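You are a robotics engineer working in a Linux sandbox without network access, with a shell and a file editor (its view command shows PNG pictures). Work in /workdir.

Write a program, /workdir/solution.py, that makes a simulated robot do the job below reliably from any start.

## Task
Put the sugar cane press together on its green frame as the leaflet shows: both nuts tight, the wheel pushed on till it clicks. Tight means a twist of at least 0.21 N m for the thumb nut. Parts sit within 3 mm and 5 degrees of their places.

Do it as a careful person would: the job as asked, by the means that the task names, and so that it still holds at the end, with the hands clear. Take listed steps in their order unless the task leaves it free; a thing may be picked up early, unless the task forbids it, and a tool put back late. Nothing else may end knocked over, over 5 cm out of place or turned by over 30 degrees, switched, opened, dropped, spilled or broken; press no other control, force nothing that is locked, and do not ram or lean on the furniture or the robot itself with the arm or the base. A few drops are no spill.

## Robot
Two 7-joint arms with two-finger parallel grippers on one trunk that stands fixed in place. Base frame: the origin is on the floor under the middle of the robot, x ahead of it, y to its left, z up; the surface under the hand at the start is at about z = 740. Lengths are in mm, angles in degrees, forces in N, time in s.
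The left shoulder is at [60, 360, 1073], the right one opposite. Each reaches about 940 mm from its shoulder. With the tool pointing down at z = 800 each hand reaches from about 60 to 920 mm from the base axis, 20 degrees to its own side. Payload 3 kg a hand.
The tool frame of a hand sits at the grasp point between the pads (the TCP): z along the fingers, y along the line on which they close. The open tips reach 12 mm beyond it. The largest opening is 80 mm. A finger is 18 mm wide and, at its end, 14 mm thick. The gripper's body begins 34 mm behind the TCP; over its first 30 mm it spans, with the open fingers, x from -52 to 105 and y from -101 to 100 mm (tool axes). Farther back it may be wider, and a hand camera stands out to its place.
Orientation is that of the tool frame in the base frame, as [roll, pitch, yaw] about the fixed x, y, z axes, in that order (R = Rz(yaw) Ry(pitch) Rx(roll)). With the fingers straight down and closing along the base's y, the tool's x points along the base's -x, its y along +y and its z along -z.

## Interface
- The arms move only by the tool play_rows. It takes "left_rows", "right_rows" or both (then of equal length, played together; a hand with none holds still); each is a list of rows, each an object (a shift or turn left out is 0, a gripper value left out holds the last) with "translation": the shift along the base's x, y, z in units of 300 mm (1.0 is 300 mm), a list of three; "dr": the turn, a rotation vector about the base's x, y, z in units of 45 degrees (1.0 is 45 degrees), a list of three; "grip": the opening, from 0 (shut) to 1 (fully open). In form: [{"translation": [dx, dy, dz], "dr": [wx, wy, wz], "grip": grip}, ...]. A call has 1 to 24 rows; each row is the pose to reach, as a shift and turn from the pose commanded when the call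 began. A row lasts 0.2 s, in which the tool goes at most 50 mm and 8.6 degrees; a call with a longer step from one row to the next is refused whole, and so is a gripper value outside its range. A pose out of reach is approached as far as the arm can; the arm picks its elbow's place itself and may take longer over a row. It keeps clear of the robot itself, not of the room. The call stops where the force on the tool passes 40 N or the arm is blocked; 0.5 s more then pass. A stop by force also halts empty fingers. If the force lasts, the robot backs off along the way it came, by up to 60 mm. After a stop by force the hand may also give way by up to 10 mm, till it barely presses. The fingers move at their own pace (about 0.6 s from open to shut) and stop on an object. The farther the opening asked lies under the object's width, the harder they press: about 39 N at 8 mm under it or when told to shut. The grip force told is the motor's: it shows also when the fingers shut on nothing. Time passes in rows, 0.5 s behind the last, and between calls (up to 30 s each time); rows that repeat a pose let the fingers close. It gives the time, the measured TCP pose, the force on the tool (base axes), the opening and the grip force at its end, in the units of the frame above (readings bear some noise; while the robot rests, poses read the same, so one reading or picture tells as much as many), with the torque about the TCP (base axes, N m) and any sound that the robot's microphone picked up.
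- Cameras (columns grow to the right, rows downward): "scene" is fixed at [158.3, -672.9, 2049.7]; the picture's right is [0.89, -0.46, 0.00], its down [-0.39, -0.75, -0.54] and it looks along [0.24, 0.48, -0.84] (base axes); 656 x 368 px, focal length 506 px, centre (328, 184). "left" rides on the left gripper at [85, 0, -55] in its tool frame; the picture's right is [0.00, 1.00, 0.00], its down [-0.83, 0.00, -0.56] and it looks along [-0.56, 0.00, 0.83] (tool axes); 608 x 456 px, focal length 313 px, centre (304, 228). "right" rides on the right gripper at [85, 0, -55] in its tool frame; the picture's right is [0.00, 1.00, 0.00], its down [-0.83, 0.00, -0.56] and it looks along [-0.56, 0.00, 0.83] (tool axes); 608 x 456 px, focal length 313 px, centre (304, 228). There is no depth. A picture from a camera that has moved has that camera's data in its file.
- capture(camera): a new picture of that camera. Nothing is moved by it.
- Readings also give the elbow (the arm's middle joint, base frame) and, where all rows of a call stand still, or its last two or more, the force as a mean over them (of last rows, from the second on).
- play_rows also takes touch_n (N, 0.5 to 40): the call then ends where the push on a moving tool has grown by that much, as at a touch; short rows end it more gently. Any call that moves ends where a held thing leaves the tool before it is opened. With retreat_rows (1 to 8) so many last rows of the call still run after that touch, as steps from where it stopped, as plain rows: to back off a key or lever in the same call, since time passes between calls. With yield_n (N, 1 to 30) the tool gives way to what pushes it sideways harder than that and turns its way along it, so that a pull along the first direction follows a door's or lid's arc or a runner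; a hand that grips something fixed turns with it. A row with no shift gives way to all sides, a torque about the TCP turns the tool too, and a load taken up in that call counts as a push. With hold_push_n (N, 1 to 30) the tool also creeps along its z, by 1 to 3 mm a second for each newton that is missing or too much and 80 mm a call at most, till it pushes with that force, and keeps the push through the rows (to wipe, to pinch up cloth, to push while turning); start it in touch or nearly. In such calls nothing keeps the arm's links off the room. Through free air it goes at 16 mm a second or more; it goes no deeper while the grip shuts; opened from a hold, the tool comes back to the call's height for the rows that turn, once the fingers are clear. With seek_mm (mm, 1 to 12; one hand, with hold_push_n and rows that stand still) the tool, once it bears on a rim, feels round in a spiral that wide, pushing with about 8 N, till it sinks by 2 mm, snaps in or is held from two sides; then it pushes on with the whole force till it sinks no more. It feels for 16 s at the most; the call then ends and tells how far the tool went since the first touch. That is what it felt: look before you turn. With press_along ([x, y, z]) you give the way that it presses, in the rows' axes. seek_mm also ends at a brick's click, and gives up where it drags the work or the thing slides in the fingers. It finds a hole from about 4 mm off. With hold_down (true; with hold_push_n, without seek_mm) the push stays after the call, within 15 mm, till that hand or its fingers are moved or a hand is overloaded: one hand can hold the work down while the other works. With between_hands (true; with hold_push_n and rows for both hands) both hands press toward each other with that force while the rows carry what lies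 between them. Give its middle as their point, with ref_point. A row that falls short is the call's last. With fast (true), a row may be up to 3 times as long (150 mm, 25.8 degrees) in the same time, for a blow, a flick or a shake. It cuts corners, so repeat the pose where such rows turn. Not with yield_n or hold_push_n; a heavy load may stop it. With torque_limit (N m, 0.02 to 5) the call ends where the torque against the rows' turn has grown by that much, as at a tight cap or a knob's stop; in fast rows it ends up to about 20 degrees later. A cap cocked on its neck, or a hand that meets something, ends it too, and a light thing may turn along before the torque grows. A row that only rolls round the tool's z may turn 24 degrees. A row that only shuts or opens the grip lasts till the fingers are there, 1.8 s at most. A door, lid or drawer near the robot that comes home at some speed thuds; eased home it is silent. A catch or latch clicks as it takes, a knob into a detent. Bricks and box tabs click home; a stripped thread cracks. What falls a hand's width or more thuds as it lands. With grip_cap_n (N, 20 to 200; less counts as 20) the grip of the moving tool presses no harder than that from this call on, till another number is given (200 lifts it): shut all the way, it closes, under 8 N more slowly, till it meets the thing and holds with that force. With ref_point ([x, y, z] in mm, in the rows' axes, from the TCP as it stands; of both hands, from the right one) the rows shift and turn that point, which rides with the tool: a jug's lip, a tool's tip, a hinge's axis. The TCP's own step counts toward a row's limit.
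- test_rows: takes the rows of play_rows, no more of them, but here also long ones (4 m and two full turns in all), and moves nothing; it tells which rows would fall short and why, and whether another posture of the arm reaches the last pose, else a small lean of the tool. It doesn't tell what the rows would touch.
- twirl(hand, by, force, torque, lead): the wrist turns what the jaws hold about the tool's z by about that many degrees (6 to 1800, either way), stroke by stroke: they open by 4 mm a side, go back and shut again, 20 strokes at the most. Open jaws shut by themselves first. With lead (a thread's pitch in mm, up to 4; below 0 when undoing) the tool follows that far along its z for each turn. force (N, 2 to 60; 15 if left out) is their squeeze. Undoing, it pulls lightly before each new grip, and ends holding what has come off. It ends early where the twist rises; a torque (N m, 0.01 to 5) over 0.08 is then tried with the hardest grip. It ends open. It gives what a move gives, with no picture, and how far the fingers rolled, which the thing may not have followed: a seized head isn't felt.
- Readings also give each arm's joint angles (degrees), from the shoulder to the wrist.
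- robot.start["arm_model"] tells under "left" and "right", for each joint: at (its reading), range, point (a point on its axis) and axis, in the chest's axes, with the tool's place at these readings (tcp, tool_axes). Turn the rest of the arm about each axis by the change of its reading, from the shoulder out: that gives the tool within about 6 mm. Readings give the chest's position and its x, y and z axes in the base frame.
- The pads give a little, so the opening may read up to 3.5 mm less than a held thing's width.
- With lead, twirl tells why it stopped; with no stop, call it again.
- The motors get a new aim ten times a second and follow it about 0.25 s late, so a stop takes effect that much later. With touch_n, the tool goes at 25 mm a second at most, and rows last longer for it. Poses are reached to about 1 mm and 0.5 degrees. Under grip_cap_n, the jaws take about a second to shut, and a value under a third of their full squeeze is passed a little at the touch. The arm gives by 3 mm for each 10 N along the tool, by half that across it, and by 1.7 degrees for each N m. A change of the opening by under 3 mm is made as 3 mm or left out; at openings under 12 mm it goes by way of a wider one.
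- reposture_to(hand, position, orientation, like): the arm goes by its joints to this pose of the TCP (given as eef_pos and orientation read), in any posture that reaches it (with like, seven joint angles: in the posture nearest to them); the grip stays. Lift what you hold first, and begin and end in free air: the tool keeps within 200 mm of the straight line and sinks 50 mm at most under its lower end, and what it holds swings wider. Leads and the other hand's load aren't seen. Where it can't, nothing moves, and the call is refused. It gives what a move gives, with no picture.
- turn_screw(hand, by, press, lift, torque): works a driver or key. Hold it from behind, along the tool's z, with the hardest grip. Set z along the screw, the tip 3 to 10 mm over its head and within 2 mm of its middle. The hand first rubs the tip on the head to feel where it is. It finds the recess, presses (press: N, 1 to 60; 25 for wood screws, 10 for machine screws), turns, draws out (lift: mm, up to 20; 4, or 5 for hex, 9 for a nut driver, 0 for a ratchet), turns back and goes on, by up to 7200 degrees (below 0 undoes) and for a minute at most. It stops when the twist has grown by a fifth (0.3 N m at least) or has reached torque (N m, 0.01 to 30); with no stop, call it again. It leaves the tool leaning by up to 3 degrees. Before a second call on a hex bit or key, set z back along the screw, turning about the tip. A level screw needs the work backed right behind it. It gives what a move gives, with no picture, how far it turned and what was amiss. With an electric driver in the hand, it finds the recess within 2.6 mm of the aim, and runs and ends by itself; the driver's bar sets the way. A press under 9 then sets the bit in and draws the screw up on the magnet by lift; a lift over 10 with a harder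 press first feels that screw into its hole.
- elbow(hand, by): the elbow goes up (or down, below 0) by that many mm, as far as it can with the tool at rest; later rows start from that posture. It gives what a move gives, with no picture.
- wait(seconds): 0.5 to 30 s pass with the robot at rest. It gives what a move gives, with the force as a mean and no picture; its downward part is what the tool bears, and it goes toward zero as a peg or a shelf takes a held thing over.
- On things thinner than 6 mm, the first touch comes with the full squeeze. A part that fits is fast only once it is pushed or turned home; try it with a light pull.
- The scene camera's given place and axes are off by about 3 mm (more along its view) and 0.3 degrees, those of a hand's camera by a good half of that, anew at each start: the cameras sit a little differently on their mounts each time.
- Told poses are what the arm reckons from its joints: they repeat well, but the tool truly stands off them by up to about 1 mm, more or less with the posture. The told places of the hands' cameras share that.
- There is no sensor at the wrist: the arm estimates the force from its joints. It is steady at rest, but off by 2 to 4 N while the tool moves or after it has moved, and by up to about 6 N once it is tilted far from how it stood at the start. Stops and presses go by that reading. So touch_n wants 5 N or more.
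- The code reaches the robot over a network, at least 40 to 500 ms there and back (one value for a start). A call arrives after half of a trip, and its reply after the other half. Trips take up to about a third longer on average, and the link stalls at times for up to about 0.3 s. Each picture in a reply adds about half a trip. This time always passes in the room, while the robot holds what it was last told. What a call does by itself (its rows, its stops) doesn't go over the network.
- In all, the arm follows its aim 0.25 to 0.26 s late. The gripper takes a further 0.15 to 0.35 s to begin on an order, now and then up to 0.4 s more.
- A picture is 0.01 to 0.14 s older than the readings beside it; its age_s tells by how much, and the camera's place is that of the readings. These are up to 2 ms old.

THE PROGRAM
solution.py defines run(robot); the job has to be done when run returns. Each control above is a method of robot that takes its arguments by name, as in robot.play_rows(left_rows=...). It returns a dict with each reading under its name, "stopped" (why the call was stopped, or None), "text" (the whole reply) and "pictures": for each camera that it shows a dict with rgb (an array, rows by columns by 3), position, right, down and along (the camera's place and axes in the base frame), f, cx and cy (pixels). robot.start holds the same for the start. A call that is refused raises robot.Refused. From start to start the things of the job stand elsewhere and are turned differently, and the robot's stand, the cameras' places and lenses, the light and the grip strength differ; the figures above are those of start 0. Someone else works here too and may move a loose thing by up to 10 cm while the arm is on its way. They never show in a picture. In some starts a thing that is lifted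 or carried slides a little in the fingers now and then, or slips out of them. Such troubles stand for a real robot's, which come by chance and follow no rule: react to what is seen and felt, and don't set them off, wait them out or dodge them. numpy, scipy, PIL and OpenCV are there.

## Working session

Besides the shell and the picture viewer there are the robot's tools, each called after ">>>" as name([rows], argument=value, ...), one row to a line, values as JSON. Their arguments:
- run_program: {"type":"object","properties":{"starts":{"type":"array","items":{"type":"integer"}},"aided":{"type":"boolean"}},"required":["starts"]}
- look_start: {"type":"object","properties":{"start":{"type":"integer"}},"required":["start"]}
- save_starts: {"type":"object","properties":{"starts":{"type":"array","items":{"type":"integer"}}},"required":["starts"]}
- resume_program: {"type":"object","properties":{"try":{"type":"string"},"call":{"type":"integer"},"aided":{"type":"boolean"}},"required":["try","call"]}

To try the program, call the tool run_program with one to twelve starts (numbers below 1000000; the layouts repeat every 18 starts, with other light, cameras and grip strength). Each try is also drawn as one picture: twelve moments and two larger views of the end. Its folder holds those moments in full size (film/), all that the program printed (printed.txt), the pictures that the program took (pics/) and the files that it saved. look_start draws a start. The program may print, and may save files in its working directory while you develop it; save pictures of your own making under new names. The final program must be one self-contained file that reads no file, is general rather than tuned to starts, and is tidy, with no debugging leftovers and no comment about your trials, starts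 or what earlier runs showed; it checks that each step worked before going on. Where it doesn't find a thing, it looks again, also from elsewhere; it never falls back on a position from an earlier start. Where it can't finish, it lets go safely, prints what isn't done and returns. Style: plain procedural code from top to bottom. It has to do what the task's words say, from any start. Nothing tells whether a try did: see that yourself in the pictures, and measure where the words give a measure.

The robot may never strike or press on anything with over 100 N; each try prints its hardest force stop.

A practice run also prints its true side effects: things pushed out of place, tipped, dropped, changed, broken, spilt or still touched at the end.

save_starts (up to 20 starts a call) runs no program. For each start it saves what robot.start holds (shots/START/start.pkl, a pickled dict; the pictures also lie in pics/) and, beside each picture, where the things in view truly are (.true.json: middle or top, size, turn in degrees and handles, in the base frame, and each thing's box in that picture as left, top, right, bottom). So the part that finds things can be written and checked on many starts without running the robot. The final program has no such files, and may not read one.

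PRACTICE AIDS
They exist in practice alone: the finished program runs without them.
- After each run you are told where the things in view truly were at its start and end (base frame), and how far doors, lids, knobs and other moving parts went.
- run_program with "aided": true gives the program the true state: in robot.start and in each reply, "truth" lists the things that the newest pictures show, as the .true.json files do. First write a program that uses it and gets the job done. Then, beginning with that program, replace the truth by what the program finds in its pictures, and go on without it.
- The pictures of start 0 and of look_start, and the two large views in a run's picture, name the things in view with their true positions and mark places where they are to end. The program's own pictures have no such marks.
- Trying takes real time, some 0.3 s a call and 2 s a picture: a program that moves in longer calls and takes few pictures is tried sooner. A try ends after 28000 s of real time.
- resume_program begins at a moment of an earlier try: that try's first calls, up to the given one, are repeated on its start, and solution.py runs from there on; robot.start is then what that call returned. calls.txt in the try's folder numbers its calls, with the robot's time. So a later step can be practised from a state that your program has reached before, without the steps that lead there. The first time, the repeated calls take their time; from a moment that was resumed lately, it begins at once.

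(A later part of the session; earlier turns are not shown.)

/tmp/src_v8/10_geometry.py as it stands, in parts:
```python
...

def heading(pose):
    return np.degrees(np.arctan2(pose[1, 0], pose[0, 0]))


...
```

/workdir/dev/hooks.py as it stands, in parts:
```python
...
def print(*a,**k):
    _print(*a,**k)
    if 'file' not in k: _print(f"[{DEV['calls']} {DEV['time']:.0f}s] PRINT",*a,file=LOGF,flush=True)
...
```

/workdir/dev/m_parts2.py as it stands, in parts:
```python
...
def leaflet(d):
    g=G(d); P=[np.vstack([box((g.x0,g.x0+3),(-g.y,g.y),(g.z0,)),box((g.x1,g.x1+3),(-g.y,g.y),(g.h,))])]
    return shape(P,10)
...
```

```bash
cd /workdir && cat src/45_grips.py src/50_room.py
```

```text
# ---------------------------------------------------------------- how the parts are held, and where they go

X, Y, Z = np.eye(3)


def grips(points, closing, toward, width, lean=0, cost=0.0, short=0.0, seats=True):
    """Tool poses in a part's axes. The fingers close along one axis and point along another, or lean up to so far about
    the first; the TCP stays short of the point by so much. seats: whether the part can be fitted with such a grip."""
    found = []
    for point, side, angle in itertools.product(points, BOTH, range(-lean, lean + 1, 15)):
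        pose = shift(*point)
        pose[:3, :3] = np.c_[np.cross(side * closing, toward), side * closing, toward]
        found.append(dict(pose=pose @ turn(y=angle) @ shift(z=-short), width=width, cost=cost + (angle / 30) ** 2, seats=seats))
    return found


def handling(name, ways, stops, lets, spare=(), skews=((0,), (0,)), slacks=(14, 9, 5), slants=()):
    """ways: the grips; each gets the openings that clear the part, with the gap left. stops: the way that it comes
    to its seat; at the first and the last the camera lines it up. lets: where it may be let go of, from its seat, each with a cost.
    spare: more grips, for a part that has fallen or is hemmed in. skews: how far the hand may then stand askew
    about its x and z, since the closing jaws turn the part. slants: the turns from which it sinks back when it is let go of on an edge."""
    path, skin = [shift(z=-back) for back in (0, 6, 15, 30)], KINDS[name]["model"]["skin"]
    for number, way in enumerate([*ways, *spare]):
        gaps = [(opening, block_gaps(hand_blocks(opening), way["pose"] @ path, skin, 8).min())
                for opening in np.unique(np.minimum(way["width"] + np.array(slacks), 80))[::-1]]
        way.update(number=number, openings=[(opening, gap) for opening, gap in gaps if gap > 1])
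    KINDS[name].update(grips=[way for way in ways if way["openings"]], stops=stops, lets=lets, skews=box(skews[0], (0,), skews[1]),
                       slants=[0 * X, *slants],
                       spare=[dict(way, cost=way["cost"] + 3, seats=False) for way in spare if way["openings"]])


def heights(*values):
    return [value * Z for value in values]


def drops(*values):
    return [(shift(z=value), value / 10) for value in values]


def spare_bearing_grips(height, hold):
    """Grips for a bearing of this height that lies on its side, and steep ones from its top, at the height of the hold."""
    return (grips([(0, 0, 10)], Y, X, 21, 45, short=4) + grips([(0, 0, 10)], X, Y, 36, 45, short=6)
            + grips([(11, 0, height / 2), (-11, 0, height / 2)], Z, Y, height, 30, 1, 6)
            + grips([(0, 0, hold)], Y, -Z, 21, 38, short=4) + grips([(0, 5, hold - 1)], X, -Z, 36, 45, short=4))


def describe_handling():
    handling("pan", grips([(-73.3, 0, 21)], X, -Z, 3, 30) + grips([(45, 47.3, 21), (-45, 47.3, 21)], Y, -Z, 3, 30, 1.5),
             [52 * Z - 100 * X, *heights(52, 16)], drops(0), grips([(0, 47.3, 21)], Y, -Z, 3, 45) + grips([(-73.3, 25, 21), (-73.3, -25, 21)], X, -Z, 3, 45))
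    handling("strainer", grips([(0, 0, 30)], X, -Z, 7.8, 30), [48 * Z - 100 * X, 35 * Z],
             [(shift(x=tilt / 4 - 58) @ turn(y=-tilt) @ shift(x=58), tilt / 10) for tilt in (9, 12, 15, 18)],
             grips([(0, 0, 29)], Y, -Z, 31.4, 60, short=3) + grips([(-45, 38.5, -3), (0, 38.5, -3), (45, 38.5, -3)], Y, Z, 2, 15),
             ((0, 12, -12), (0,)), (34, 14))
    for name, stops in (("plain roller", heights(132, 14)), ("drive roller", heights(81, 14))):
        handling(name, grips([(0, 12, 3)], X, -Z, 48.6, 30) + grips([(0, 0, 3), (0, 22, 3)], X, -Z, 48.6, 30, 0.5), stops, drops(0),
                 grips([(0, -20, 3), (0, 0, 3), (0, 22, 3)], X, -Z, 48.6, 60) + grips([(0, 0, 25.5)], Y, -Z, 70))
    skews = (0, 14, -14), (0, 10, -10, 20, -20)
    handling("bronze bearing", grips(box((5, -5), (0,), (38, 41)), Y, -Z, 21, 45, short=4)
             + grips([(0, 0, 36)], X, -Z, 36, 45, 1, 4, False), heights(113, 83), drops(0, 4, 8), spare_bearing_grips(48, 38), skews,
             slants=(10 * X, -10 * X, 18 * Y, -18 * Y))
    handling("nylon bearing", grips([(0, 0, 23)], Y, -Z, 21, 45, short=4) + grips([(7, 0, 23), (-7, 0, 23)], Y, -Z, 21, 45, 1, 4)
             + grips([(0, 0, 20)], X, -Z, 36, 45, 1, 4, False), heights(65, 34), drops(0, 4, 8, 12),
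             spare_bearing_grips(29, 22) + grips([(0, 0, 9)], Y, Z, 21, 45, short=4) + grips([(0, 0, 9)], X, Z, 36, 45, short=4), skews,
             slants=(18 * X, -18 * X, 18 * Y, -18 * Y))
    funnel = [way for a in range(0, 180, 45) for way in grips([(-15, 0, 0)], turn(x=a)[:3, 1], X, 38, 30, 3, 4)]
    handling("guard", grips([(0, 0, 44)], X, -Z, 5, 30) + grips([(0, 25, 44), (0, -25, 44)], X, -Z, 5, 30, 0.7) + funnel
             + grips([(1, 0, 31.3)], Z, -X, 37.4, 45, 0.5, 4) + grips([(1, 38.8, 0)], Y, -X, 52.4, 45, 0.5, 4),
             [72 * Z - 15 * X, 64 * Z - X], drops(0, 5, 10), grips([(0, 59, 0), (0, 59, 30), (0, 59, -30)], X, -Y, 5, 30), slants=[45 * Y])
    handling("top plate", grips([(0, 0, 20)], X, -Z, 14, 30, short=4), heights(38, 29), drops(0),
             grips([(0, 0, 20)], Y, -Z, 56, 45, short=4) + grips([(0, 0, 0), (0, 50, 0)], X, Z, 76, 15) + grips([(0, 70, 4)], Z, -Y, 8, 30)
             + grips([(30, 0, 4), (30, 50, 4), (30, -50, 4)], Z, -X, 8, 30))
    handling("nut", grips([(0, 0, 15.5)], Y, -Z, 29.2) + grips([(0, 0, 11)], Y, -Z, 29.2, 45, 1, 6.5, False), heights(22, 13), drops(8),
             grips([(0, 0, 8)], Y, Z, 29.2, 45, short=6.5) + grips([(0, 0, 10.5)], Y, X, 29.2, 30, short=2)
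             + grips([(0, 0, 8)], Z, X, 16, 30, 1, 2) + grips([(0, 0, 11)], Y, -Z, 29.2, 23, short=6.5),
             ((0, 7, -7, 14, -14), (0, 15)), slants=(22 * X, -22 * X, 22 * Y, -22 * Y))
    spokes = [way for a in range(0, 360, 60) for toward in (Z, -Z) for way in grips([turn(z=a)[:3, 0] * 42 + 5.8 * Z], turn(z=a)[:3, 1], toward, 7.6, 15, short=5)]
    handling("wheel", [way for a in range(0, 180, 30) for way in grips([(0, 0, 22)], turn(z=a)[:3, 1], -Z, 30.2, 15, short=4)
                       if way["pose"][0, 0] < 0.1], heights(70, 27), [(turn(z=a - 90), abs(a) / 200) for a in range(-150, 181, 30)], spokes)


describe_handling()

# The leaflet's steps, in its order: the part and its seat in the frame's axes.
STEPS = [("pan", shift(-36, 0, 10.7)), ("strainer", shift(-36, 0, 15)), ("plain roller", shift(z=84)),
         ("bronze bearing", shift(0, 63, 85.8)), ("bronze bearing", shift(0, -63, 85.8)), ("drive roller", shift(z=135.5)),
         ("nylon bearing", shift(0, 63, 134.3)), ("nylon bearing", shift(0, -63, 134.3)), ("guard", shift(-43.1, 0, 110.7)),
         ("top plate", shift(z=164)), ("nut", shift(-26, 63, 172)), ("nut", shift(26, -63, 172)),
         ("wheel", shift(0.3, -84.3, 135.8) @ turn(x=90))]
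PARTS = [name for name, _ in STEPS]


# ---------------------------------------------------------------- keeping clear of things

CARRY_GAP = 18


@functools.lru_cache(200)
def hand_skin(opening):
    return np.vstack([hull_skin(corners, 7) for corners in block_corners(hand_blocks(opening))])


def room_of(cell, things, arms=()):
    """What has to be kept clear of: points on these things, on these arms and on both arms' pedestals."""
    ball = hull_skin(box(BOTH, BOTH, BOTH), 0.4)
    points = [apply(pose, model["skin"]) for model, pose in models_of(things)]
    points += [lathe([(95, -h) for h in range(130, 340, 30)], at=arm["points"][1]) for arm in cell["arms"].values()]
    for arm in arms:
        centres, radii = arm_balls(arm, arm["posture"][None])
        points += [centre + radius * unit(ball) for centre, radius in zip(centres[0], radii)]
        points.append(apply(arm["now"], hand_skin(arm["opening"])))
    points = np.vstack(points)
    return dict(points=points, tree=cKDTree(points), table=cell["table"])


def wall_gaps(room, points):
    """How far points are from the table's top, the wall behind it and the railing at its right end."""
    table = room["table"]
    return np.min([points[..., 2] - table["z"], table["high"][0] - points[..., 0], points[..., 1] - table["low"][1]], axis=0)


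def hand_gaps(room, blocks, tools, most):
    corners = np.vstack(block_corners(blocks))
    to_walls = [wall_gaps(room, apply(tool, corners)).min() for tool in tools]
    return np.minimum(to_walls, block_gaps(blocks, tools, room["points"], most))


def arm_gaps(room, arm, postures):
    centres, radii = arm_balls(arm, postures)
    return (np.minimum(room["tree"].query(centres, distance_upper_bound=150)[0], wall_gaps(room, centres)) - radii).min(1)


def other_arm(cell, arm):
    return cell["arms"][HANDS[arm["hand"] == HANDS[0]]]


def at_home(arm):
    return dict(arm, posture=arm["home"], now=arm_chain(arm, arm["home"][None])[2][0], opening=80)


def postures_for(room, arm, tools):
    """For each tool pose, the easiest posture that keeps the arm clear, and its cost (infinite where there is none)."""
    seeds = [(0, 0, 0, 110, bend, 70, roll) for bend in (0, 70, -70) for roll in (-130, -45, 40)]
    seeds = np.array(seeds if (tools[:, 2, 2] > -0.8).any() else seeds[:3], float)
    postures, reached = solve_arm(arm, np.repeat(tools, len(seeds), 0), np.tile(seeds, (len(tools), 1)))
    costs = posture_costs(room, arm, postures, reached).reshape(len(tools), -1)
    return postures.reshape(len(tools), -1, 7)[np.arange(len(tools)), costs.argmin(1)], costs.min(1)


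def posture_costs(room, arm, postures, reached):
    gaps = arm_gaps(room, arm, postures)
    return np.where(reached & (gaps > 3), strain(arm, postures)[0] + 15 / gaps.clip(3, 60), np.inf)


def room_for(cell, arm):
    """What this arm has to keep clear of, and the blocks of its hand and load."""
    room = room_of(cell, [thing for thing in cell["things"] if thing is not arm["load"]], [other_arm(cell, arm)])
    return room, hand_blocks(arm["opening"]) + (part_blocks(KINDS[arm["load"]["kind"]]["model"], arm["hold"]) if arm["load"] else [])


def way_out(cell, arm, posture):
    """The nearest posture with room about the hand that a straight move leads to from this one: this one, if it has room or none does."""
    (room, blocks), tool, wanted = room_for(cell, arm), arm_chain(arm, posture[None])[2][0], 8 if arm["load"] else 20
    gap = hand_gaps(room, blocks, [tool], wanted)[0]
    ways = np.vstack([-tool[:3, 2], unit(box((0, 1, -1), (0, 1, -1), (2, 0.5)))])
    for way in [] if gap >= wanted else np.vstack([length * ways for length in (20, 40, 70, 110)]):
        tools = np.array([shift(*mark) for mark in marks_between(0 * way, way, 4)]) @ tool
        if hand_gaps(room, blocks, tools[-1:], wanted)[0] >= wanted and hand_gaps(room, blocks, tools, 5).min() > min(gap - 0.3, 4):
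            postures, reached = solve_arm(arm, tools[-1:], posture[None], 12, 0)
            if reached[0] and arm_gaps(room, arm, postures)[0] > 3:
                return postures[0]
    return posture


def route(cell, arm, goal):
    """Postures by which the arm gets to this one without coming near anything; none if there is no such way."""
    (room, blocks), begin = room_for(cell, arm), arm["posture"]
    postures = arm["load"] and low_route(cell, arm, goal, room, blocks)
    if postures or leg_cost(room, arm, blocks, begin, goal) < 2.5 + np.abs(goal - begin).max() / 40:
        return postures or [goal]
    firsts = [(leg_cost(room, arm, blocks, begin, posture), [begin, posture]) for posture in roomy(room, arm, blocks, raised(arm, begin))]
    lasts = [(leg_cost(room, arm, blocks, posture, goal), [posture, goal]) for posture in roomy(room, arm, blocks, raised(arm, goal))]
    firsts, lasts = [(0, [begin]), *firsts], [(0, [goal]), *lasts]
    way = joined(room, arm, blocks, firsts, lasts)[1]
    scatter = np.random.default_rng(0).normal(size=(80, 7)) * np.linspace(10, 35, 80)[:, None]
    detours = np.vstack([arm["home"], ((begin + goal) / 2 + scatter).clip(arm["low"] + 8, arm["high"] - 8)])
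    for detour in [] if way else roomy(room, arm, blocks, detours):
        way = way or joined(room, arm, blocks, [joined(room, arm, blocks, firsts, [(0, [detour])])], lasts)[1]
    return way[1:]


def gaps_at(room, arm, blocks, postures):
    return np.minimum(hand_gaps(room, blocks, arm_chain(arm, postures)[2], 35), arm_gaps(room, arm, postures))


def roomy(room, arm, blocks, postures):
    """Those of the postures that are well clear of things."""
    return postures[gaps_at(room, arm, blocks, postures) > 15] if len(postures) else []


def leg_cost(room, arm, blocks, begin, end):
    """What it costs to go straight from one posture to another: the more, the nearer it comes to things."""
    gaps = gaps_at(room, arm, blocks, np.linspace(begin, end, 3 + int(np.abs(end - begin).max() / 2)))
    steps = np.arange(len(gaps))
    least, wanted = (np.minimum(gaps[0] + rate * steps, gaps[-1] + rate * steps[::-1]) for rate in (0.5, 3))
    if (gaps < (least - 1).clip(max=10)).any():
        return np.inf
    return 1 + len(gaps) / 20 + (wanted.clip(max=35) - gaps).clip(0).max() / 3


def raised(arm, posture):
    """Postures that have the tool higher up than this one."""
    tools = np.array([shift(*rise) for rise in (80 * Z, 180 * Z, 300 * Z, 180 * Z + 150 * X)]) @ arm_chain(arm, posture[None])[2][0]
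    postures, reached = solve_arm(arm, tools, np.tile(posture, (len(tools), 1)), relax=100)
    return postures[reached]


def joined(room, arm, blocks, firsts, lasts):
    """The cheapest way that is one of the first ways and then one of the last. A way is (cost, postures)."""
    best = np.inf, []
    for (before, first), (after, last) in itertools.product(firsts, lasts):
        if before + after + 1 < best[0]:
            best = min(best, (before + leg_cost(room, arm, blocks, first[-1], last[0]) + after, first + last), key=lambda way: way[0])
    return best


def whole_turn(arm, goal):
    """The turn vector that takes the tool to its pose in this posture, the way round that the joints go."""
    tools = arm_chain(arm, np.linspace(arm["posture"], goal, 12))[2]
    spin = turn_vector(tools[-1] @ inverse(arm["now"]))
    same_way = spin @ sum(turn_vector(after @ inverse(before)) for before, after in zip(tools, tools[1:])) >= 0
    return spin if same_way or np.linalg.norm(spin) < 60 else spin - 360 * unit(spin)


def marks_between(one, other, spacing):
    return np.linspace(one, other, 2 + int(np.linalg.norm(other - one) / spacing))


def tools_at(carry, marks):
    """The tool's poses at marks of a carry. A mark is the place of the load's middle and the degrees turned so far."""
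    return np.array([shift(*mark[:3]) @ turn(*mark[3] * carry["axis"]) @ carry["tool"] for mark in marks])


def lowest_at(carry, angle):
    """How far the load reaches below its middle when it has turned so far."""
    return -(carry["corners"] @ turn(*angle * carry["axis"])[2, :3]).min()


def fall_risk(carry, one, other):
    """A measure of the harm that a fall could do on this leg: it grows with the height, and over things or the table's edge."""
    marks, table = marks_between(one, other, 25), carry["table"]
    heights = marks[:, 2] - table["z"] - np.linspace(lowest_at(carry, one[3]), lowest_at(carry, other[3]), len(marks))
    below = marks[:, None, :3] + carry["shadow"]
    crowded = ((ground(table, below) > table["z"] + 5) | (below[..., 0] < table["low"][0] + 20)).mean(1)
    return np.linalg.norm(other - one) * np.mean((1 + (heights / 50) ** 2) * (1 + 4 * crowded))


def low_route(cell, arm, goal, room, blocks):
    """Postures that carry the load low and over the bare table, and raise it only where it has to go up; none if it can't be done."""
    model, held = KINDS[arm["load"]["kind"]]["model"], arm["now"] @ arm["hold"]
    spin, middle = whole_turn(arm, goal), apply(held, model["middle"])
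    begin, end = np.r_[middle, 0], np.r_[apply(arm_chain(arm, goal[None])[2][0] @ arm["hold"], model["middle"]), np.linalg.norm(spin)]
    carry = dict(axis=unit(spin), tool=shift(*-middle) @ arm["now"], corners=apply(held, model["corners"]) - middle,
                 shadow=lathe([(0.4 * model["radius"], 0), (model["radius"] + 20, 0)], sides=8),
                 table=with_relief(cell["table"], [thing for thing in cell["things"] if thing is not arm["load"]]))
    steps, paths, risks, clear = (0, 60, -60, 110, -110, 160, -160, 220, -220, 290, -290), [], {}, {}
    for via, height, angle in itertools.product([begin[:3], *end[:3] + box(steps, steps, (0,))], (25, 45, 65, 85, 120, 160, 205), (0, end[3])):
        first, second = (cell["table"]["z"] + height + lowest_at(carry, turned) for turned in (0, angle))
        path = [(*begin,), (*begin[:2], first, 0), (*via[:2], second, angle), (*via[:2], *end[2:]), (*end,)]
        paths.append(list(zip(path, path[1:])))
    for leg in {leg for path in paths for leg in path}:
        risks[leg] = fall_risk(carry, *np.array(leg))
    at_ends = hand_gaps(room, blocks, tools_at(carry, [begin, end]), CARRY_GAP + 1) - 1
    for path in sorted(paths, key=lambda path: sum(risks[leg] for leg in path)):
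        for k in (3, 0, 2, 1):
            if path[k] not in clear and all(clear.get(leg, True) for leg in path):
                marks = marks_between(*np.array(path[k]), 14)
                needs = np.minimum(*(gap + (np.linalg.norm(marks - mark, axis=1) - 60).clip(0) / 8 for gap, mark in zip(at_ends, (begin, end))))
                clear[path[k]] = all(hand_gaps(room, blocks, tools_at(carry, [mark]), CARRY_GAP)[0] >= min(need, CARRY_GAP) for mark, need in zip(marks, needs))
        postures = all(clear.get(leg) for leg in path) and postures_along(room, arm, goal, carry, np.array(path))
        if postures:
            return postures
    return []


def postures_along(room, arm, goal, carry, legs):
    """Postures at short steps along the legs of a carry, if the arm can go through them smoothly and keep clear."""
    marks = np.vstack([legs[0, 0], *(marks_between(one * (1, 1, 1, 2), other * (1, 1, 1, 2), 110)[1:] / (1, 1, 1, 2)
                                     for one, other in legs if np.linalg.norm(other - one) > 6)])
    gone = np.cumsum(np.r_[0, np.linalg.norm(np.diff(marks, axis=0) * (1, 1, 1, 6), axis=1)])
    postures = arm["posture"] + gone[:, None] / max(gone[-1], 1) * (goal - arm["posture"])
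    for _ in range(3):
        postures, reached = solve_arm(arm, tools_at(carry, marks), postures, 15, 0)
        postures[0], postures[-1] = arm["posture"], goal
        if not reached[1:-1].all() or arm_gaps(room, arm, postures)[1:-1].min(initial=99) < 10:
            break
        middles, halfway = (marks[1:] + marks[:-1]) / 2, (postures[1:] + postures[:-1]) / 2
        astray = np.flatnonzero([apart(tool, due)[0] > 7 for tool, due in zip(arm_chain(arm, halfway)[2], tools_at(carry, middles))])
        if not len(astray):
            return list(postures[1:]) or [goal]
        marks, postures = np.insert(marks, astray + 1, middles[astray], 0), np.insert(postures, astray + 1, halfway[astray], 0)
    return []
```

```bash
cd /workdir && sed -n 1,160p src/55_plan.py; cat src/60_moves.py
```

```text
# ---------------------------------------------------------------- choosing hands, grips and postures

BACK_OFFS = (110, 50)
LIFT = [35 * Z]
AWKWARD = 7.5


def stations(cell, thing, places, stops, ways, skews=(0 * X,)):
    """The ways in which a hand can hold the thing at one of these places (pose, cost), by one of these grips.
    Open, it comes or leaves along its fingers; shut, it comes or leaves by the stops, which are shifts in the base frame."""
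    what, others = KINDS[thing["kind"]], [other for other in cell["things"] if other is not thing]
    room, offers, around = room_of(cell, others), [], []
    lifts = [shift(*lift) for leg in zip(stops, [*stops[1:], 0.1 * stops[-1]]) for lift in marks_between(*leg, 30)]
    for place, _ in places:
        near = room["tree"].query_ball_point(place[:3, 3], what["model"]["radius"] + 220)
        around.append(dict(room, points=room["points"][near]))
    for grip, skew in itertools.product({grip["number"]: grip for grip in ways}.values(), skews):
        openings = grip["openings"][:1 if skew.any() else None]
        shut, opened = hand_blocks(grip["width"]), [hand_blocks(opening) for opening, _ in openings]
        for ((place, cost), near), same in itertools.product(zip(places, around), what["alike"]):
            tool = place @ same @ grip["pose"] @ turn(*skew)
            if tool[2, 2] > 0.1 or hand_gaps(near, opened[-1], [tool], 1)[0] < 0.5:
                continue
            gap = hand_gaps(near, shut, lifts @ tool, 10).min()
            path, best = [tool @ shift(z=-back) for back in (0, 20, 50)], (np.inf, 0)
            for blocks, (opening, own_gap) in zip(opened, openings):
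                if gap > 0.5 and 3 / own_gap + 4 / gap < best[0]:
                    least = min(gap, hand_gaps(near, blocks, path, 10).min())
                    best = min(best, (3 / own_gap + 4 / least if least > 0.5 else np.inf, opening), key=lambda entry: entry[0])
            if best[0] < np.inf:
                roomy = hand_gaps(near, opened[0], [tool @ shift(z=-back) for back in (70, 90, 110)], 5).min() > 3
                offers += [dict(thing=thing, grip=grip, place=place, same=same, tool=tool, opening=best[1], back=back,
                                cost=cost + grip["cost"] / 2 + np.abs(skew).sum() / 5 + best[0] + 50 / back) for back in BACK_OFFS[not roomy:]]
    offers = sorted(offers, key=lambda offer: offer["cost"])
    return [station for arm in cell["arms"].values()
            for station in reachable(room_of(cell, others, [at_home(other_arm(cell, arm))]), arm, offers, stops[0])]


def reachable(room, arm, offers, lift):
    """Those of the first offers that this arm can reach, with its postures when backed off and when lifted; if none, of the next."""
    if not offers:
        return []
    offers, more = offers[:500], offers[500:1500]
    tools = np.array([offer["tool"] for offer in offers])
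    postures, costs = postures_for(room, arm, tools)
    costs += (-arm["side"] * tools[:, 1, 3]).clip(0) / 250
    backs = np.array([shift(z=-offer["back"]) for offer in offers])
    ends = [solve_arm(arm, moved, postures, 12, 100) for moved in (tools @ backs, shift(*lift) @ tools)]
    costs += sum(posture_costs(room, arm, *end) for end in ends) / 4
    costs += [2 * arm["failures"].count((offer["thing"]["kind"], offer["grip"]["number"])) for offer in offers]
    return [dict(offer, arm=arm, cost=offer["cost"] + cost, backed=backed, lifted=lifted)
            for offer, cost, backed, lifted in zip(offers, costs, ends[0][0], ends[1][0]) if cost < np.inf] or reachable(room, arm, more, lift)


def pick_stations(cell, thing):
    """The ways to pick the thing up; if there is no easy one, also by its spare grips and with the hand askew."""
    what, places = KINDS[thing["kind"]], [(thing["pose"], 0)]
    found = stations(cell, thing, places, LIFT, what["grips"] + (what["spare"] if thing["fallen"] else []))
    if min([station["cost"] for station in found], default=np.inf) > AWKWARD:
        found += stations(cell, thing, places, LIFT, what["grips"] + what["spare"], what["skews"])
    return found


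def seat_stations(cell, thing, seat, ways=None):
    what, seat = KINDS[thing["kind"]], cell["frame"]["pose"] @ seat
    return stations(cell, thing, [(seat @ let, cost) for let, cost in what["lets"]], what["stops"] @ seat[:3, :3].T,
                    [grip for grip in ways or what["grips"] if grip["seats"]])


def cheapest(found):
    """The cheapest station for each hand and grip, the best first."""
    best = {}
    for station in sorted(found, key=lambda station: station["cost"]):
        best.setdefault((station["arm"]["hand"], station["grip"]["number"]), station)
    return best


def best_plan(plans):
    return min(filter(None, plans), key=lambda plan: plan["cost"], default=None)


def direct_plan(picks, puts):
    """The best pick and put by the same hand and grip, if there is one."""
    puts = cheapest(puts)
    pairs = [(pick, puts[key]) for key, pick in cheapest(picks).items() if key in puts]
    return best_plan(dict(pick=pick, put=put, cost=pick["cost"] + put["cost"] + np.abs(pick["lifted"] - put["lifted"])[2:6].sum() / 150)
                     for pick, put in pairs)


def handover_plan(cell, picks, puts):
    """The best pick by one hand and put by the other, with the way in which they meet, if there is one."""
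    pairs = [(pick, put) for pick in cheapest(picks).values() for put in cheapest(puts).values() if pick["arm"] is not put["arm"]]
    plans = []
    for pick, put in sorted(pairs, key=lambda pair: pair[0]["cost"] + pair[1]["cost"])[:150]:
        giver = np.vstack([hand_skin(opening) for opening in (pick["grip"]["width"], pick["opening"])])
        for same in KINDS[pick["thing"]["kind"]]["alike"]:
            between = inverse(pick["grip"]["pose"]) @ inverse(pick["same"]) @ same @ put["grip"]["pose"]
            path = [between @ shift(z=-back) for back in (0, 25, 60)] + [shift(z=back) @ between for back in (25, 60)]
            gap = block_gaps(hand_blocks(put["grip"]["openings"][0][0]), path, giver, 15).min()
            meeting = gap > 3 and meeting_for(cell, pick, put["arm"], between)
            if meeting:
                plans.append(dict(pick=pick, put=put, meeting=meeting, cost=pick["cost"] + put["cost"] + meeting["cost"] + 12 / gap + 4))
        if len(plans) >= 4:
            break
    return best_plan(plans)


def meeting_for(cell, pick, taker, between):
    """Where two hands can meet, as low as may be, if the taker's tool stands like this to the giver's."""
    thing, giver = pick["thing"], pick["arm"]
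    left, right = (Z, between[:3, 2])[::giver["side"]]
    across = unit(right - left + 1e-3 * X)
    up = unit(np.cross(np.cross(across, -left - right + 1e-3 * (X + Y)), across))
    level = np.eye(4)
    level[:3, :3] = np.cross(across, up), across, up
    spots = apply(cell["frame"]["pose"], box((-160, -20, 120), (-320, -210, 0, 210, 320), (130, 200, 270, 340)))
    gives = np.array([shift(*spot) @ turn(*angles) @ level for spot in spots for angles in box((0, 30, -30), (0, -35), (0,))])
    room = room_of(cell, [other for other in cell["things"] if other is not thing])
    blocks = [(tool @ shift(z=-back) @ pose, half) for tool in (np.eye(4), between) for back in (0, 90) for pose, half in hand_blocks(50)[4:]]
    gives = gives[hand_gaps(room, blocks + part_blocks(KINDS[thing["kind"]]["model"], inverse(pick["grip"]["pose"])), gives, 30) > 25]
    if not len(gives):
        return None
    (give, give_costs), (take, take_costs) = postures_for(room, giver, gives), postures_for(room, taker, gives @ between)
    (ones, radii), (others, _) = arm_balls(giver, give), arm_balls(taker, take)
    gaps = (np.linalg.norm(ones[:, :, None] - others[:, None], axis=3) - radii - radii[:, None]).min((1, 2))
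    backed, reached = solve_arm(taker, gives @ between @ shift(z=-BACK_OFFS[0]), take, 12, 100)
    detours = np.linalg.norm(gives[:, :2, 3] - thing["pose"][:2, 3], axis=1) / 250 + (gives[:, 2, 3] - cell["table"]["z"]) / 50
    costs = give_costs + take_costs + posture_costs(room, taker, backed, reached) / 4 + 60 / gaps.clip(25) + detours
    k = np.where(gaps > 25, costs, np.inf).argmin()
    return dict(cost=costs[k], give=give[k], backed=backed[k], between=between) if gaps[k] > 25 and costs[k] < np.inf else None


def free_places(cell, thing, rest):
    """Places on the table, away from the press, where the thing could be put down lying like this: (pose, cost)."""
    what, frame = KINDS[thing["kind"]], cell["frame"]["pose"]
    flat = cKDTree(room_of(cell, [other for other in cell["things"] if other is not thing])["points"][:, :2])
    local = box(np.arange(-220, 260, 15), np.arange(-480, 530, 15), (0,))
    spots, span = apply(frame, local), np.linalg.norm(apply(rest, what["model"]["corners"])[:, :2], axis=1).max()
    free = np.minimum(flat.query(spots[:, :2])[0], spots[:, 0] - cell["table"]["low"][0] - 15) - span
    costs = 40 / free.clip(8, 70) + np.linalg.norm(spots - thing["pose"][:3, 3], axis=1) / 400
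    costs[(free < 8) | ((np.abs(local[:, 1] - 10) < 190) & (local[:, 0] > -140))] = np.inf
    for spot in cell["keep_free"]:
        costs[np.linalg.norm(spots - spot, axis=1) < 130 + span] = np.inf
    places = []
    while len(places) < 5 * len(headings(what, rest, 45)) and costs.min() < np.inf:
        spot = spots[costs.argmin()]
        places += [(shift(*spot) @ turn(z=yaw) @ rest, costs.min()) for yaw in headings(what, rest, 45)]
        costs[np.linalg.norm(spots - spot, axis=1) < 130] = np.inf
    return places


def free_cradles(cell, roller):
    """The places on the rollers' rest that nothing lies in: (pose, cost)."""
    room = room_of(cell, [other for other in cell["things"] if other is not roller and other["kind"] != "rest"])
    cradles = [rest["pose"] @ turn(z=yaw) @ shift(x, 0, 36) for rest in cell["things"] if rest["kind"] == "rest"
               for yaw in (0, 180) for x in (39, -39)]
    return [(pose, -5) for pose in cradles if room["tree"].query(apply(pose, KINDS[roller["kind"]]["model"]["skin"]))[0].min() > 5]



# ---------------------------------------------------------------- moving the robot

class Setback(Exception):
    """A step went wrong: the robot has to look again and make a new plan."""


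def told_pose(reply, hand):
    pose = shift(*reply[hand + "_eef_pos"])
    pose[:3, :3] = Rotation.from_euler("xyz", reply[hand + "_orientation"], degrees=True).as_matrix()
    return pose


def command(cell, arm, control, **arguments):
    """Calls one of the robot's controls and notes the arm's readings. Losing a load is a setback."""
    try:
        reply = getattr(cell["robot"], control)(**arguments)
    except cell["robot"].Refused as refusal:
        raise Setback(f"the robot refused a move: {refusal}")
    LOGCALL(cell, arm, control, arguments, reply)  #dbg
    hand = arm["hand"]
    cell["clicks"] += any(sound in reply["text"] for sound in ("snap", "click"))
    arm.update(posture=np.array(reply[hand + "_joint angles"]), opening=reply[hand + "_gripper_width"], now=told_pose(reply, hand))
    if arm["load"]:
        arm["load"]["pose"] = arm["now"] @ arm["hold"]
    for holder in cell["arms"].values():
        if holder["load"] and reply[holder["hand"] + "_gripper_width"] < 1:
            lose_load(cell, holder)
    if arm["load"] and "left the" in (reply["stopped"] or ""):
        lose_load(cell, arm)
    return reply


def lose_load(cell, arm):
    thing, arm["load"] = arm["load"], None
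    LOGLOST(cell, arm, thing)  #dbg
    cell["fallen"].add(thing["kind"])
    lose(cell, thing, "is out of the fingers")


def lose(cell, thing, how):
    """Notes that a part has to be looked for, which is a setback."""
    forget(cell, thing)
    cell["lost"] = thing
    raise Setback(f"the {thing['kind']} {how}")


def forget(cell, thing):
    cell["things"] = [other for other in cell["things"] if other is not thing]


def slide(cell, arm, goal, step=20.0, **options):
    """Moves the tool straight to the goal, by about so many mm a row, easing in and out. Gives why it stopped short, if it did."""
    way, spin = goal[:3, 3] - arm["now"][:3, 3], turn_vector(goal @ inverse(arm["now"]))
    count = min(24, int(max(np.linalg.norm(way) / step, np.linalg.norm(spin) / 4)) + 1)
    rows = [dict(translation=list(way * part / 300), dr=list(spin * part / 45))
            for part in np.sin(np.linspace(0, np.pi / 2, count + 1)[1:]) ** 2]
    stopped = command(cell, arm, "play_rows", **{arm["hand"] + "_rows": rows}, **options)["stopped"]
    if not stopped and "yield_n" not in options:
        arm["now"] = goal
    return stopped


def creep(cell, arm, goal, step=5.0, touch=7.0):
    """Slides to the goal through what should be free air. At a touch it goes back, which is a setback."""
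    begin = arm["now"]
    if slide(cell, arm, goal, step, touch_n=touch) and apart(arm["now"], goal)[0] > 1.5:
        LOG("touched", apply(inverse(goal), arm["now"][:3, 3]))  #dbg
        slide(cell, arm, begin)
        raise Setback("the hand touched something on its way")


def set_jaws(cell, arm, opening):
    command(cell, arm, "play_rows", **{arm["hand"] + "_rows": [dict(grip=float(np.clip(opening / 80, 0, 1)))]})


def swing(cell, arm, posture, halvings=2):
    """Takes the arm to the posture by its joints."""
    tool = arm_chain(arm, posture[None])[2][0]
    angles = Rotation.from_matrix(tool[:3, :3]).as_euler("xyz", degrees=True)
    load = arm["load"]
    try:
        reply = command(cell, arm, "reposture_to", hand=arm["hand"], position=list(tool[:3, 3]), orientation=list(angles), like=list(posture))
    except Setback:
        if not halvings or arm["load"] is not load:
            raise
        for part in ((arm["posture"] + posture) / 2, posture):
            swing(cell, arm, part, halvings - 1)
        return
    if reply["stopped"]:
        slide(cell, arm, shift(z=60) @ arm["now"], 5, touch_n=7)
        raise Setback(f"the arm was stopped: {reply['stopped']}")


def travel(cell, arm, goal):
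    """Takes the arm to the posture by a way that is clear; if there is none from here, from higher up.
    Where there is little room at either end, the hand creeps out and in."""
    if np.abs(goal - arm["posture"]).max() < 2:
        return
    first, last = way_out(cell, arm, arm["posture"]), way_out(cell, arm, goal)
    if first is not arm["posture"]:
        LOG("way out", arm_chain(arm, first[None])[2][0, :3, 3] - arm["now"][:3, 3])  #dbg
        creep(cell, arm, arm_chain(arm, first[None])[2][0])
    postures = route(cell, arm, last)
    if not postures and arm["now"][2, 3] < cell["table"]["z"] + 300:
        creep(cell, arm, shift(z=100) @ arm["now"])
        postures = route(cell, arm, last)
    if not postures:
        raise Setback("there is no clear way for the arm")
    for posture in postures:
        swing(cell, arm, posture)
    if last is not goal:
        LOG("way in", arm_chain(arm, goal[None])[2][0, :3, 3] - arm["now"][:3, 3])  #dbg
        creep(cell, arm, arm_chain(arm, goal[None])[2][0])


def make_way_for(cell, arm):
    idle = other_arm(cell, arm)
    travel(cell, idle, idle["home"])
```

```bash
cd /workdir && sed -n 40,50p src/10_geometry.py && python - <<'E'
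import re
f='/workdir/src/10_geometry.py'; s=open(f).read()
a=s.index('def heading(pose)'); b=s.index('\n\n\n',a)+3
s=s[:a]+s[b:]
if not s.startswith('"""'):
    s='''"""Puts the sugar cane press together on its frame, in the order of the leaflet.

The frame and the parts are found by fitting models of their edges to the hands' pictures. For each step a hand, a grip and a
clear way are chosen; the part is looked at before the grip, in the fingers and in its seat. A step that goes wrong raises a
Setback: the robot then looks again and makes a new plan. Lengths are in mm, angles in degrees.
"""
'''+s
open(f,'w').write(s)
E
python dev/build.py final && head -12 solution.py && python -c "
import time; t=time.time(); import solution; print('import s',time.time()-t)"; cat src/65_look.py | sed -n 1,160p; cp solution.py /tmp/final_v1.py
```

```text
def apart(a, b):
    """How far two poses are apart: (mm, degrees)."""
    return np.linalg.norm(a[:3, 3] - b[:3, 3]), np.linalg.norm(turn_vector(inverse(a) @ b))


def heading(pose):
    return np.degrees(np.arctan2(pose[1, 0], pose[0, 0]))


def unit(vectors):
    return vectors / (np.linalg.norm(vectors, axis=-1, keepdims=True) + 1e-12)
1975 lines
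"""Puts the sugar cane press together on its frame, in the order of the leaflet.

The frame and the parts are found by fitting models of their edges to the hands' pictures. For each step a hand, a grip and a
clear way are chosen; the part is looked at before the grip, in the fingers and in its seat. A step that goes wrong raises a
Setback: the robot then looks again and makes a new plan. Lengths are in mm, angles in degrees.
"""
import functools
import itertools

import cv2
import numpy as np
from scipy.spatial import ConvexHull, cKDTree
import s 3.7382121086120605


# ---------------------------------------------------------------- looking at the table

# Things that are told from one another by one search, in the order in which they are looked for.
LOOK_ALIKES = [["leaflet"], ["wheel", "guard"], ["top plate"], ["pan", "strainer"], ["plain roller", "drive roller"],
               ["rest", "stand"], ["bronze bearing", "nut"], ["nylon bearing"]]
# Sets of views that cover the table: how far ahead of the frame, to its sides and over the table they are taken.
SPREADS = [(-40, 245, 430), (-110, 120, 340), (-80, 380, 360), (20, 60, 380)]
# Lines across the tops of the parts that have much the same outline when they stand on their heads.
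ACROSS = np.linspace(-10.2, 10.2, 28)
TOP_LINES = {"nylon bearing": np.array([box(ACROSS, (y,), (29,)) for y in range(-6, 7, 2)]),
             "nut": np.array([apply(turn(z=a), box(ACROSS, (7,), (16,))) for a in range(0, 360, 45)])}


def look(cell, arm):
    view = make_view(cell["robot"].capture(camera=arm["hand"])["pictures"][arm["hand"]], arm["opening"], arm["mount_error"])
    arm["now"] = view["tool"]
    LOGLOOK(cell, arm, view)  #dbg
    return view


def look_down(cell, arm, x, y, distance, lean=0.0, yaw=0.0):
    """A view of this spot of the table, from so far off, leaning toward the robot; none if the arm can't get there."""
    spot = np.array([x, y, cell["table"]["z"]])
    cameras = [turn(z=yaw + other) @ turn(y=34.2 - lean - more) @ DOWN @ MOUNT for more in (0, 15, 30) for other in (0, 40, -40)]
    tools = np.array([shift(*spot - camera[:3, 3]) @ camera @ shift(z=-distance) @ inverse(MOUNT) for camera in cameras])
    room = room_of(cell, cell["things"], [at_home(other_arm(cell, arm))])
    postures, costs = postures_for(room, arm, tools)
    costs += np.where(hand_gaps(room, hand_blocks(80), tools, 30) < 25, np.inf, np.arange(len(tools)) / 2)
    if costs.min() == np.inf:
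        return []
    make_way_for(cell, arm)
    travel(cell, arm, postures[costs.argmin()])
    if arm["opening"] < 75:
        set_jaws(cell, arm, 80)
    return [look(cell, arm)]


def fit_best(model, pose, guesses, views, freedom, reaches, others=(), pivot=None, expected=0):
    """The best fit from these guesses of how far the pose is off; the first of them is favoured a little."""
    fits = [fit(model, pose, views, freedom, reaches, others, pivot, guess, expected) for guess in guesses]
    return fits[np.argmax([share + 0.03 * (k == 0) for k, (_, share) in enumerate(fits)])]


def neighbours(cell, thing):
    return models_of(other for other in cell["things"] if other is not thing)


def find_again(cell, thing, views):
    """Sets a lying thing's pose by these views. Tells whether it is still there."""
    what = KINDS[thing["kind"]]
    guesses = [shift(*off) for off in (0 * X, 4 * X, -4 * X, 4 * Y, -4 * Y)]
    freedom = np.maximum(lying_freedom(max(what["play"], 3 * thing["fallen"]), 5), (0, 0, 1.5, 0, 0, 0))
    pose, share = fit_best(what["model"], thing["pose"], guesses, views, freedom, (8, 5, 3, 2, 1.5), neighbours(cell, thing))
    LOGFIT(cell, "again", thing, pose, share, views[-1])  #dbg
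    if share > 0.3:
        thing["pose"] = pose
    return share > 0.3


def tell_top(cell, thing, view):
    """Sets which end of a standing nut or nylon bearing is up, if the view looks down on it: the top is smooth, the underside has steps."""
    model = KINDS[thing["kind"]]["model"]
    flipped = thing["pose"] @ shift(*model["middle"]) @ turn(x=180) @ shift(*-model["middle"])
    upright = thing["pose"] if thing["pose"][2, 2] > 0 else flipped
    if upright[2, 2] > 0.9 and unit(view["pose"][:3, 3] - upright[:3, 3])[2] > 0.6:
        shade = np.log(sample(view["tone"], project(view, apply(upright, TOP_LINES[thing["kind"]]))).mean(2) + 20)
        stepped = np.median(np.ptp(shade[:, 2:] - shade[:, :-2], axis=1)) > 0.22
        LOG("top", thing["kind"], np.median(np.ptp(shade[:, 2:] - shade[:, :-2], axis=1)), thing["pose"][2, 2])  #dbg
        if stepped != (upright is flipped):
            sunk = cell["table"]["z"] - apply(flipped, model["corners"])[:, 2].min()
            thing.update(pose=shift(z=max(sunk, 0)) @ flipped, fallen=True)


def missing(cell, names):
    """The names, each as often as a thing of that kind is not known."""
    return [name for name in sorted(set(names))
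            for _ in range(max(PARTS.count(name), 1) - sum(thing["kind"] == name for thing in cell["things"]))]


def take_stock(cell, views, least_merit=0.3):
    """Forgets the loose things that the views show to be gone, and looks in the views for all that isn't known."""
    for thing in loose_things(cell, ["rest", "stand", *PARTS]):
        model, others = KINDS[thing["kind"]]["model"], neighbours(cell, thing)
        clear = [view for view in views if sight(model, thing["pose"], view, others) > 0.6]
        if clear and not find_again(cell, thing, clear):
            forget(cell, thing)
    for name in missing(cell, cell["fallen"]):
        LOGRUMMAGE(cell, name, views)  #dbg
        cell["things"] += rummage(name, views, cell["things"], cell["table"], cell["lost"]["pose"][:3, 3], least_merit)
        LOGFOUND(cell, name, views)  #dbg
    for group in LOOK_ALIKES:
        names = missing(cell, set(group) - cell["fallen"])
        if names:
            found = search(names, views, cell["things"], cell["table"])  #dbg
            for thing in found: LOGFIT(cell, "found", thing, thing["pose"], thing["merit"], None)  #dbg
            cell["things"] += found; continue  #dbg
            cell["things"] += search(names, views, cell["things"], cell["table"])


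def loose_things(cell, names):
    held = [id(arm["load"]) for arm in cell["arms"].values()]
    return [thing for thing in cell["things"] if thing["kind"] in names and not thing["seated"] and id(thing) not in held]


def arms_in_turn(cell):
    """The arm that is out, then the other."""
    return sorted(cell["arms"].values(), key=lambda arm: -np.abs(arm["posture"] - arm["home"]).max())


def views_of_table(cell, x, y, distance):
    """Views of the table's far and near part on either side, centred so far from the frame."""
    frame = cell["frame"]["pose"]
    return [view for arm in arms_in_turn(cell) for ahead, lean in ((x + 230, 20), (x, 0))
            for view in look_down(cell, arm, frame[0, 3] + ahead, frame[1, 3] + arm["side"] * y, distance, lean)]


def views_about(cell, spot, distance):
    """Views of a spot from above, from the front and from either side, each by the arm of the side that it is taken from."""
    slants = [(0, 0, 0), (30, -50, 140), (30, 50, -140), (35, 0, 0)]
    return [view for arm in arms_in_turn(cell) for lean, yaw, aside in slants if (spot[1] + aside > 0) == (arm["side"] > 0)
            for view in look_down(cell, arm, spot[0], spot[1], distance, lean, yaw)]


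def set_frame(cell, pose):
    cell["frame"]["pose"] = pose
    cell["table"] = dict(z=pose[2, 3], low=pose[:2, 3] + (-265, -603), high=pose[:2, 3] + (445, 605))


def survey(cell):
    """Finds the frame, and then the things on the table about it."""
    for x, y in ((560, 0), (480, -120), (620, 100)):
        views = look_down(cell, cell["arms"]["right"], x, y, 540, 10)
        found = search(["frame"], views, [], dict(cell["table"], low=(200, -350), high=(900, 350)))
        if found:
            break
    else:
        raise Setback("the green frame is not to be seen")
    cell["frame"] = dict(found[0], seated=True)
    cell.update(things=[cell["frame"]], lost=dict(cell["frame"], kind=None))
    set_frame(cell, found[0]["pose"])
    views += views_of_table(cell, *SPREADS[0])
    set_frame(cell, fit(KINDS["frame"]["model"], found[0]["pose"], views, np.array([8, 8, 8, 0.1, 0.1, 3]))[0])
    take_stock(cell, views)
    for spread in SPREADS[1:3]:
        if missing(cell, sum(LOOK_ALIKES, [])):
            take_stock(cell, views + views_of_table(cell, *spread))


def look_for(cell, name, attempt):
    """Looks for a part: about the spot where the last was lost, then over the table, from other places at each attempt."""
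    views = views_about(cell, cell["lost"]["pose"][:3, 3], (370, 430, 330)[attempt % 3])
    take_stock(cell, views, 0.5)
    if missing(cell, [name]):
        take_stock(cell, views + views_of_table(cell, *SPREADS[attempt % 4]))
    cell["fallen"].update(missing(cell, [name]))
    cell["lost"] = dict(cell["lost"], kind=None)
```

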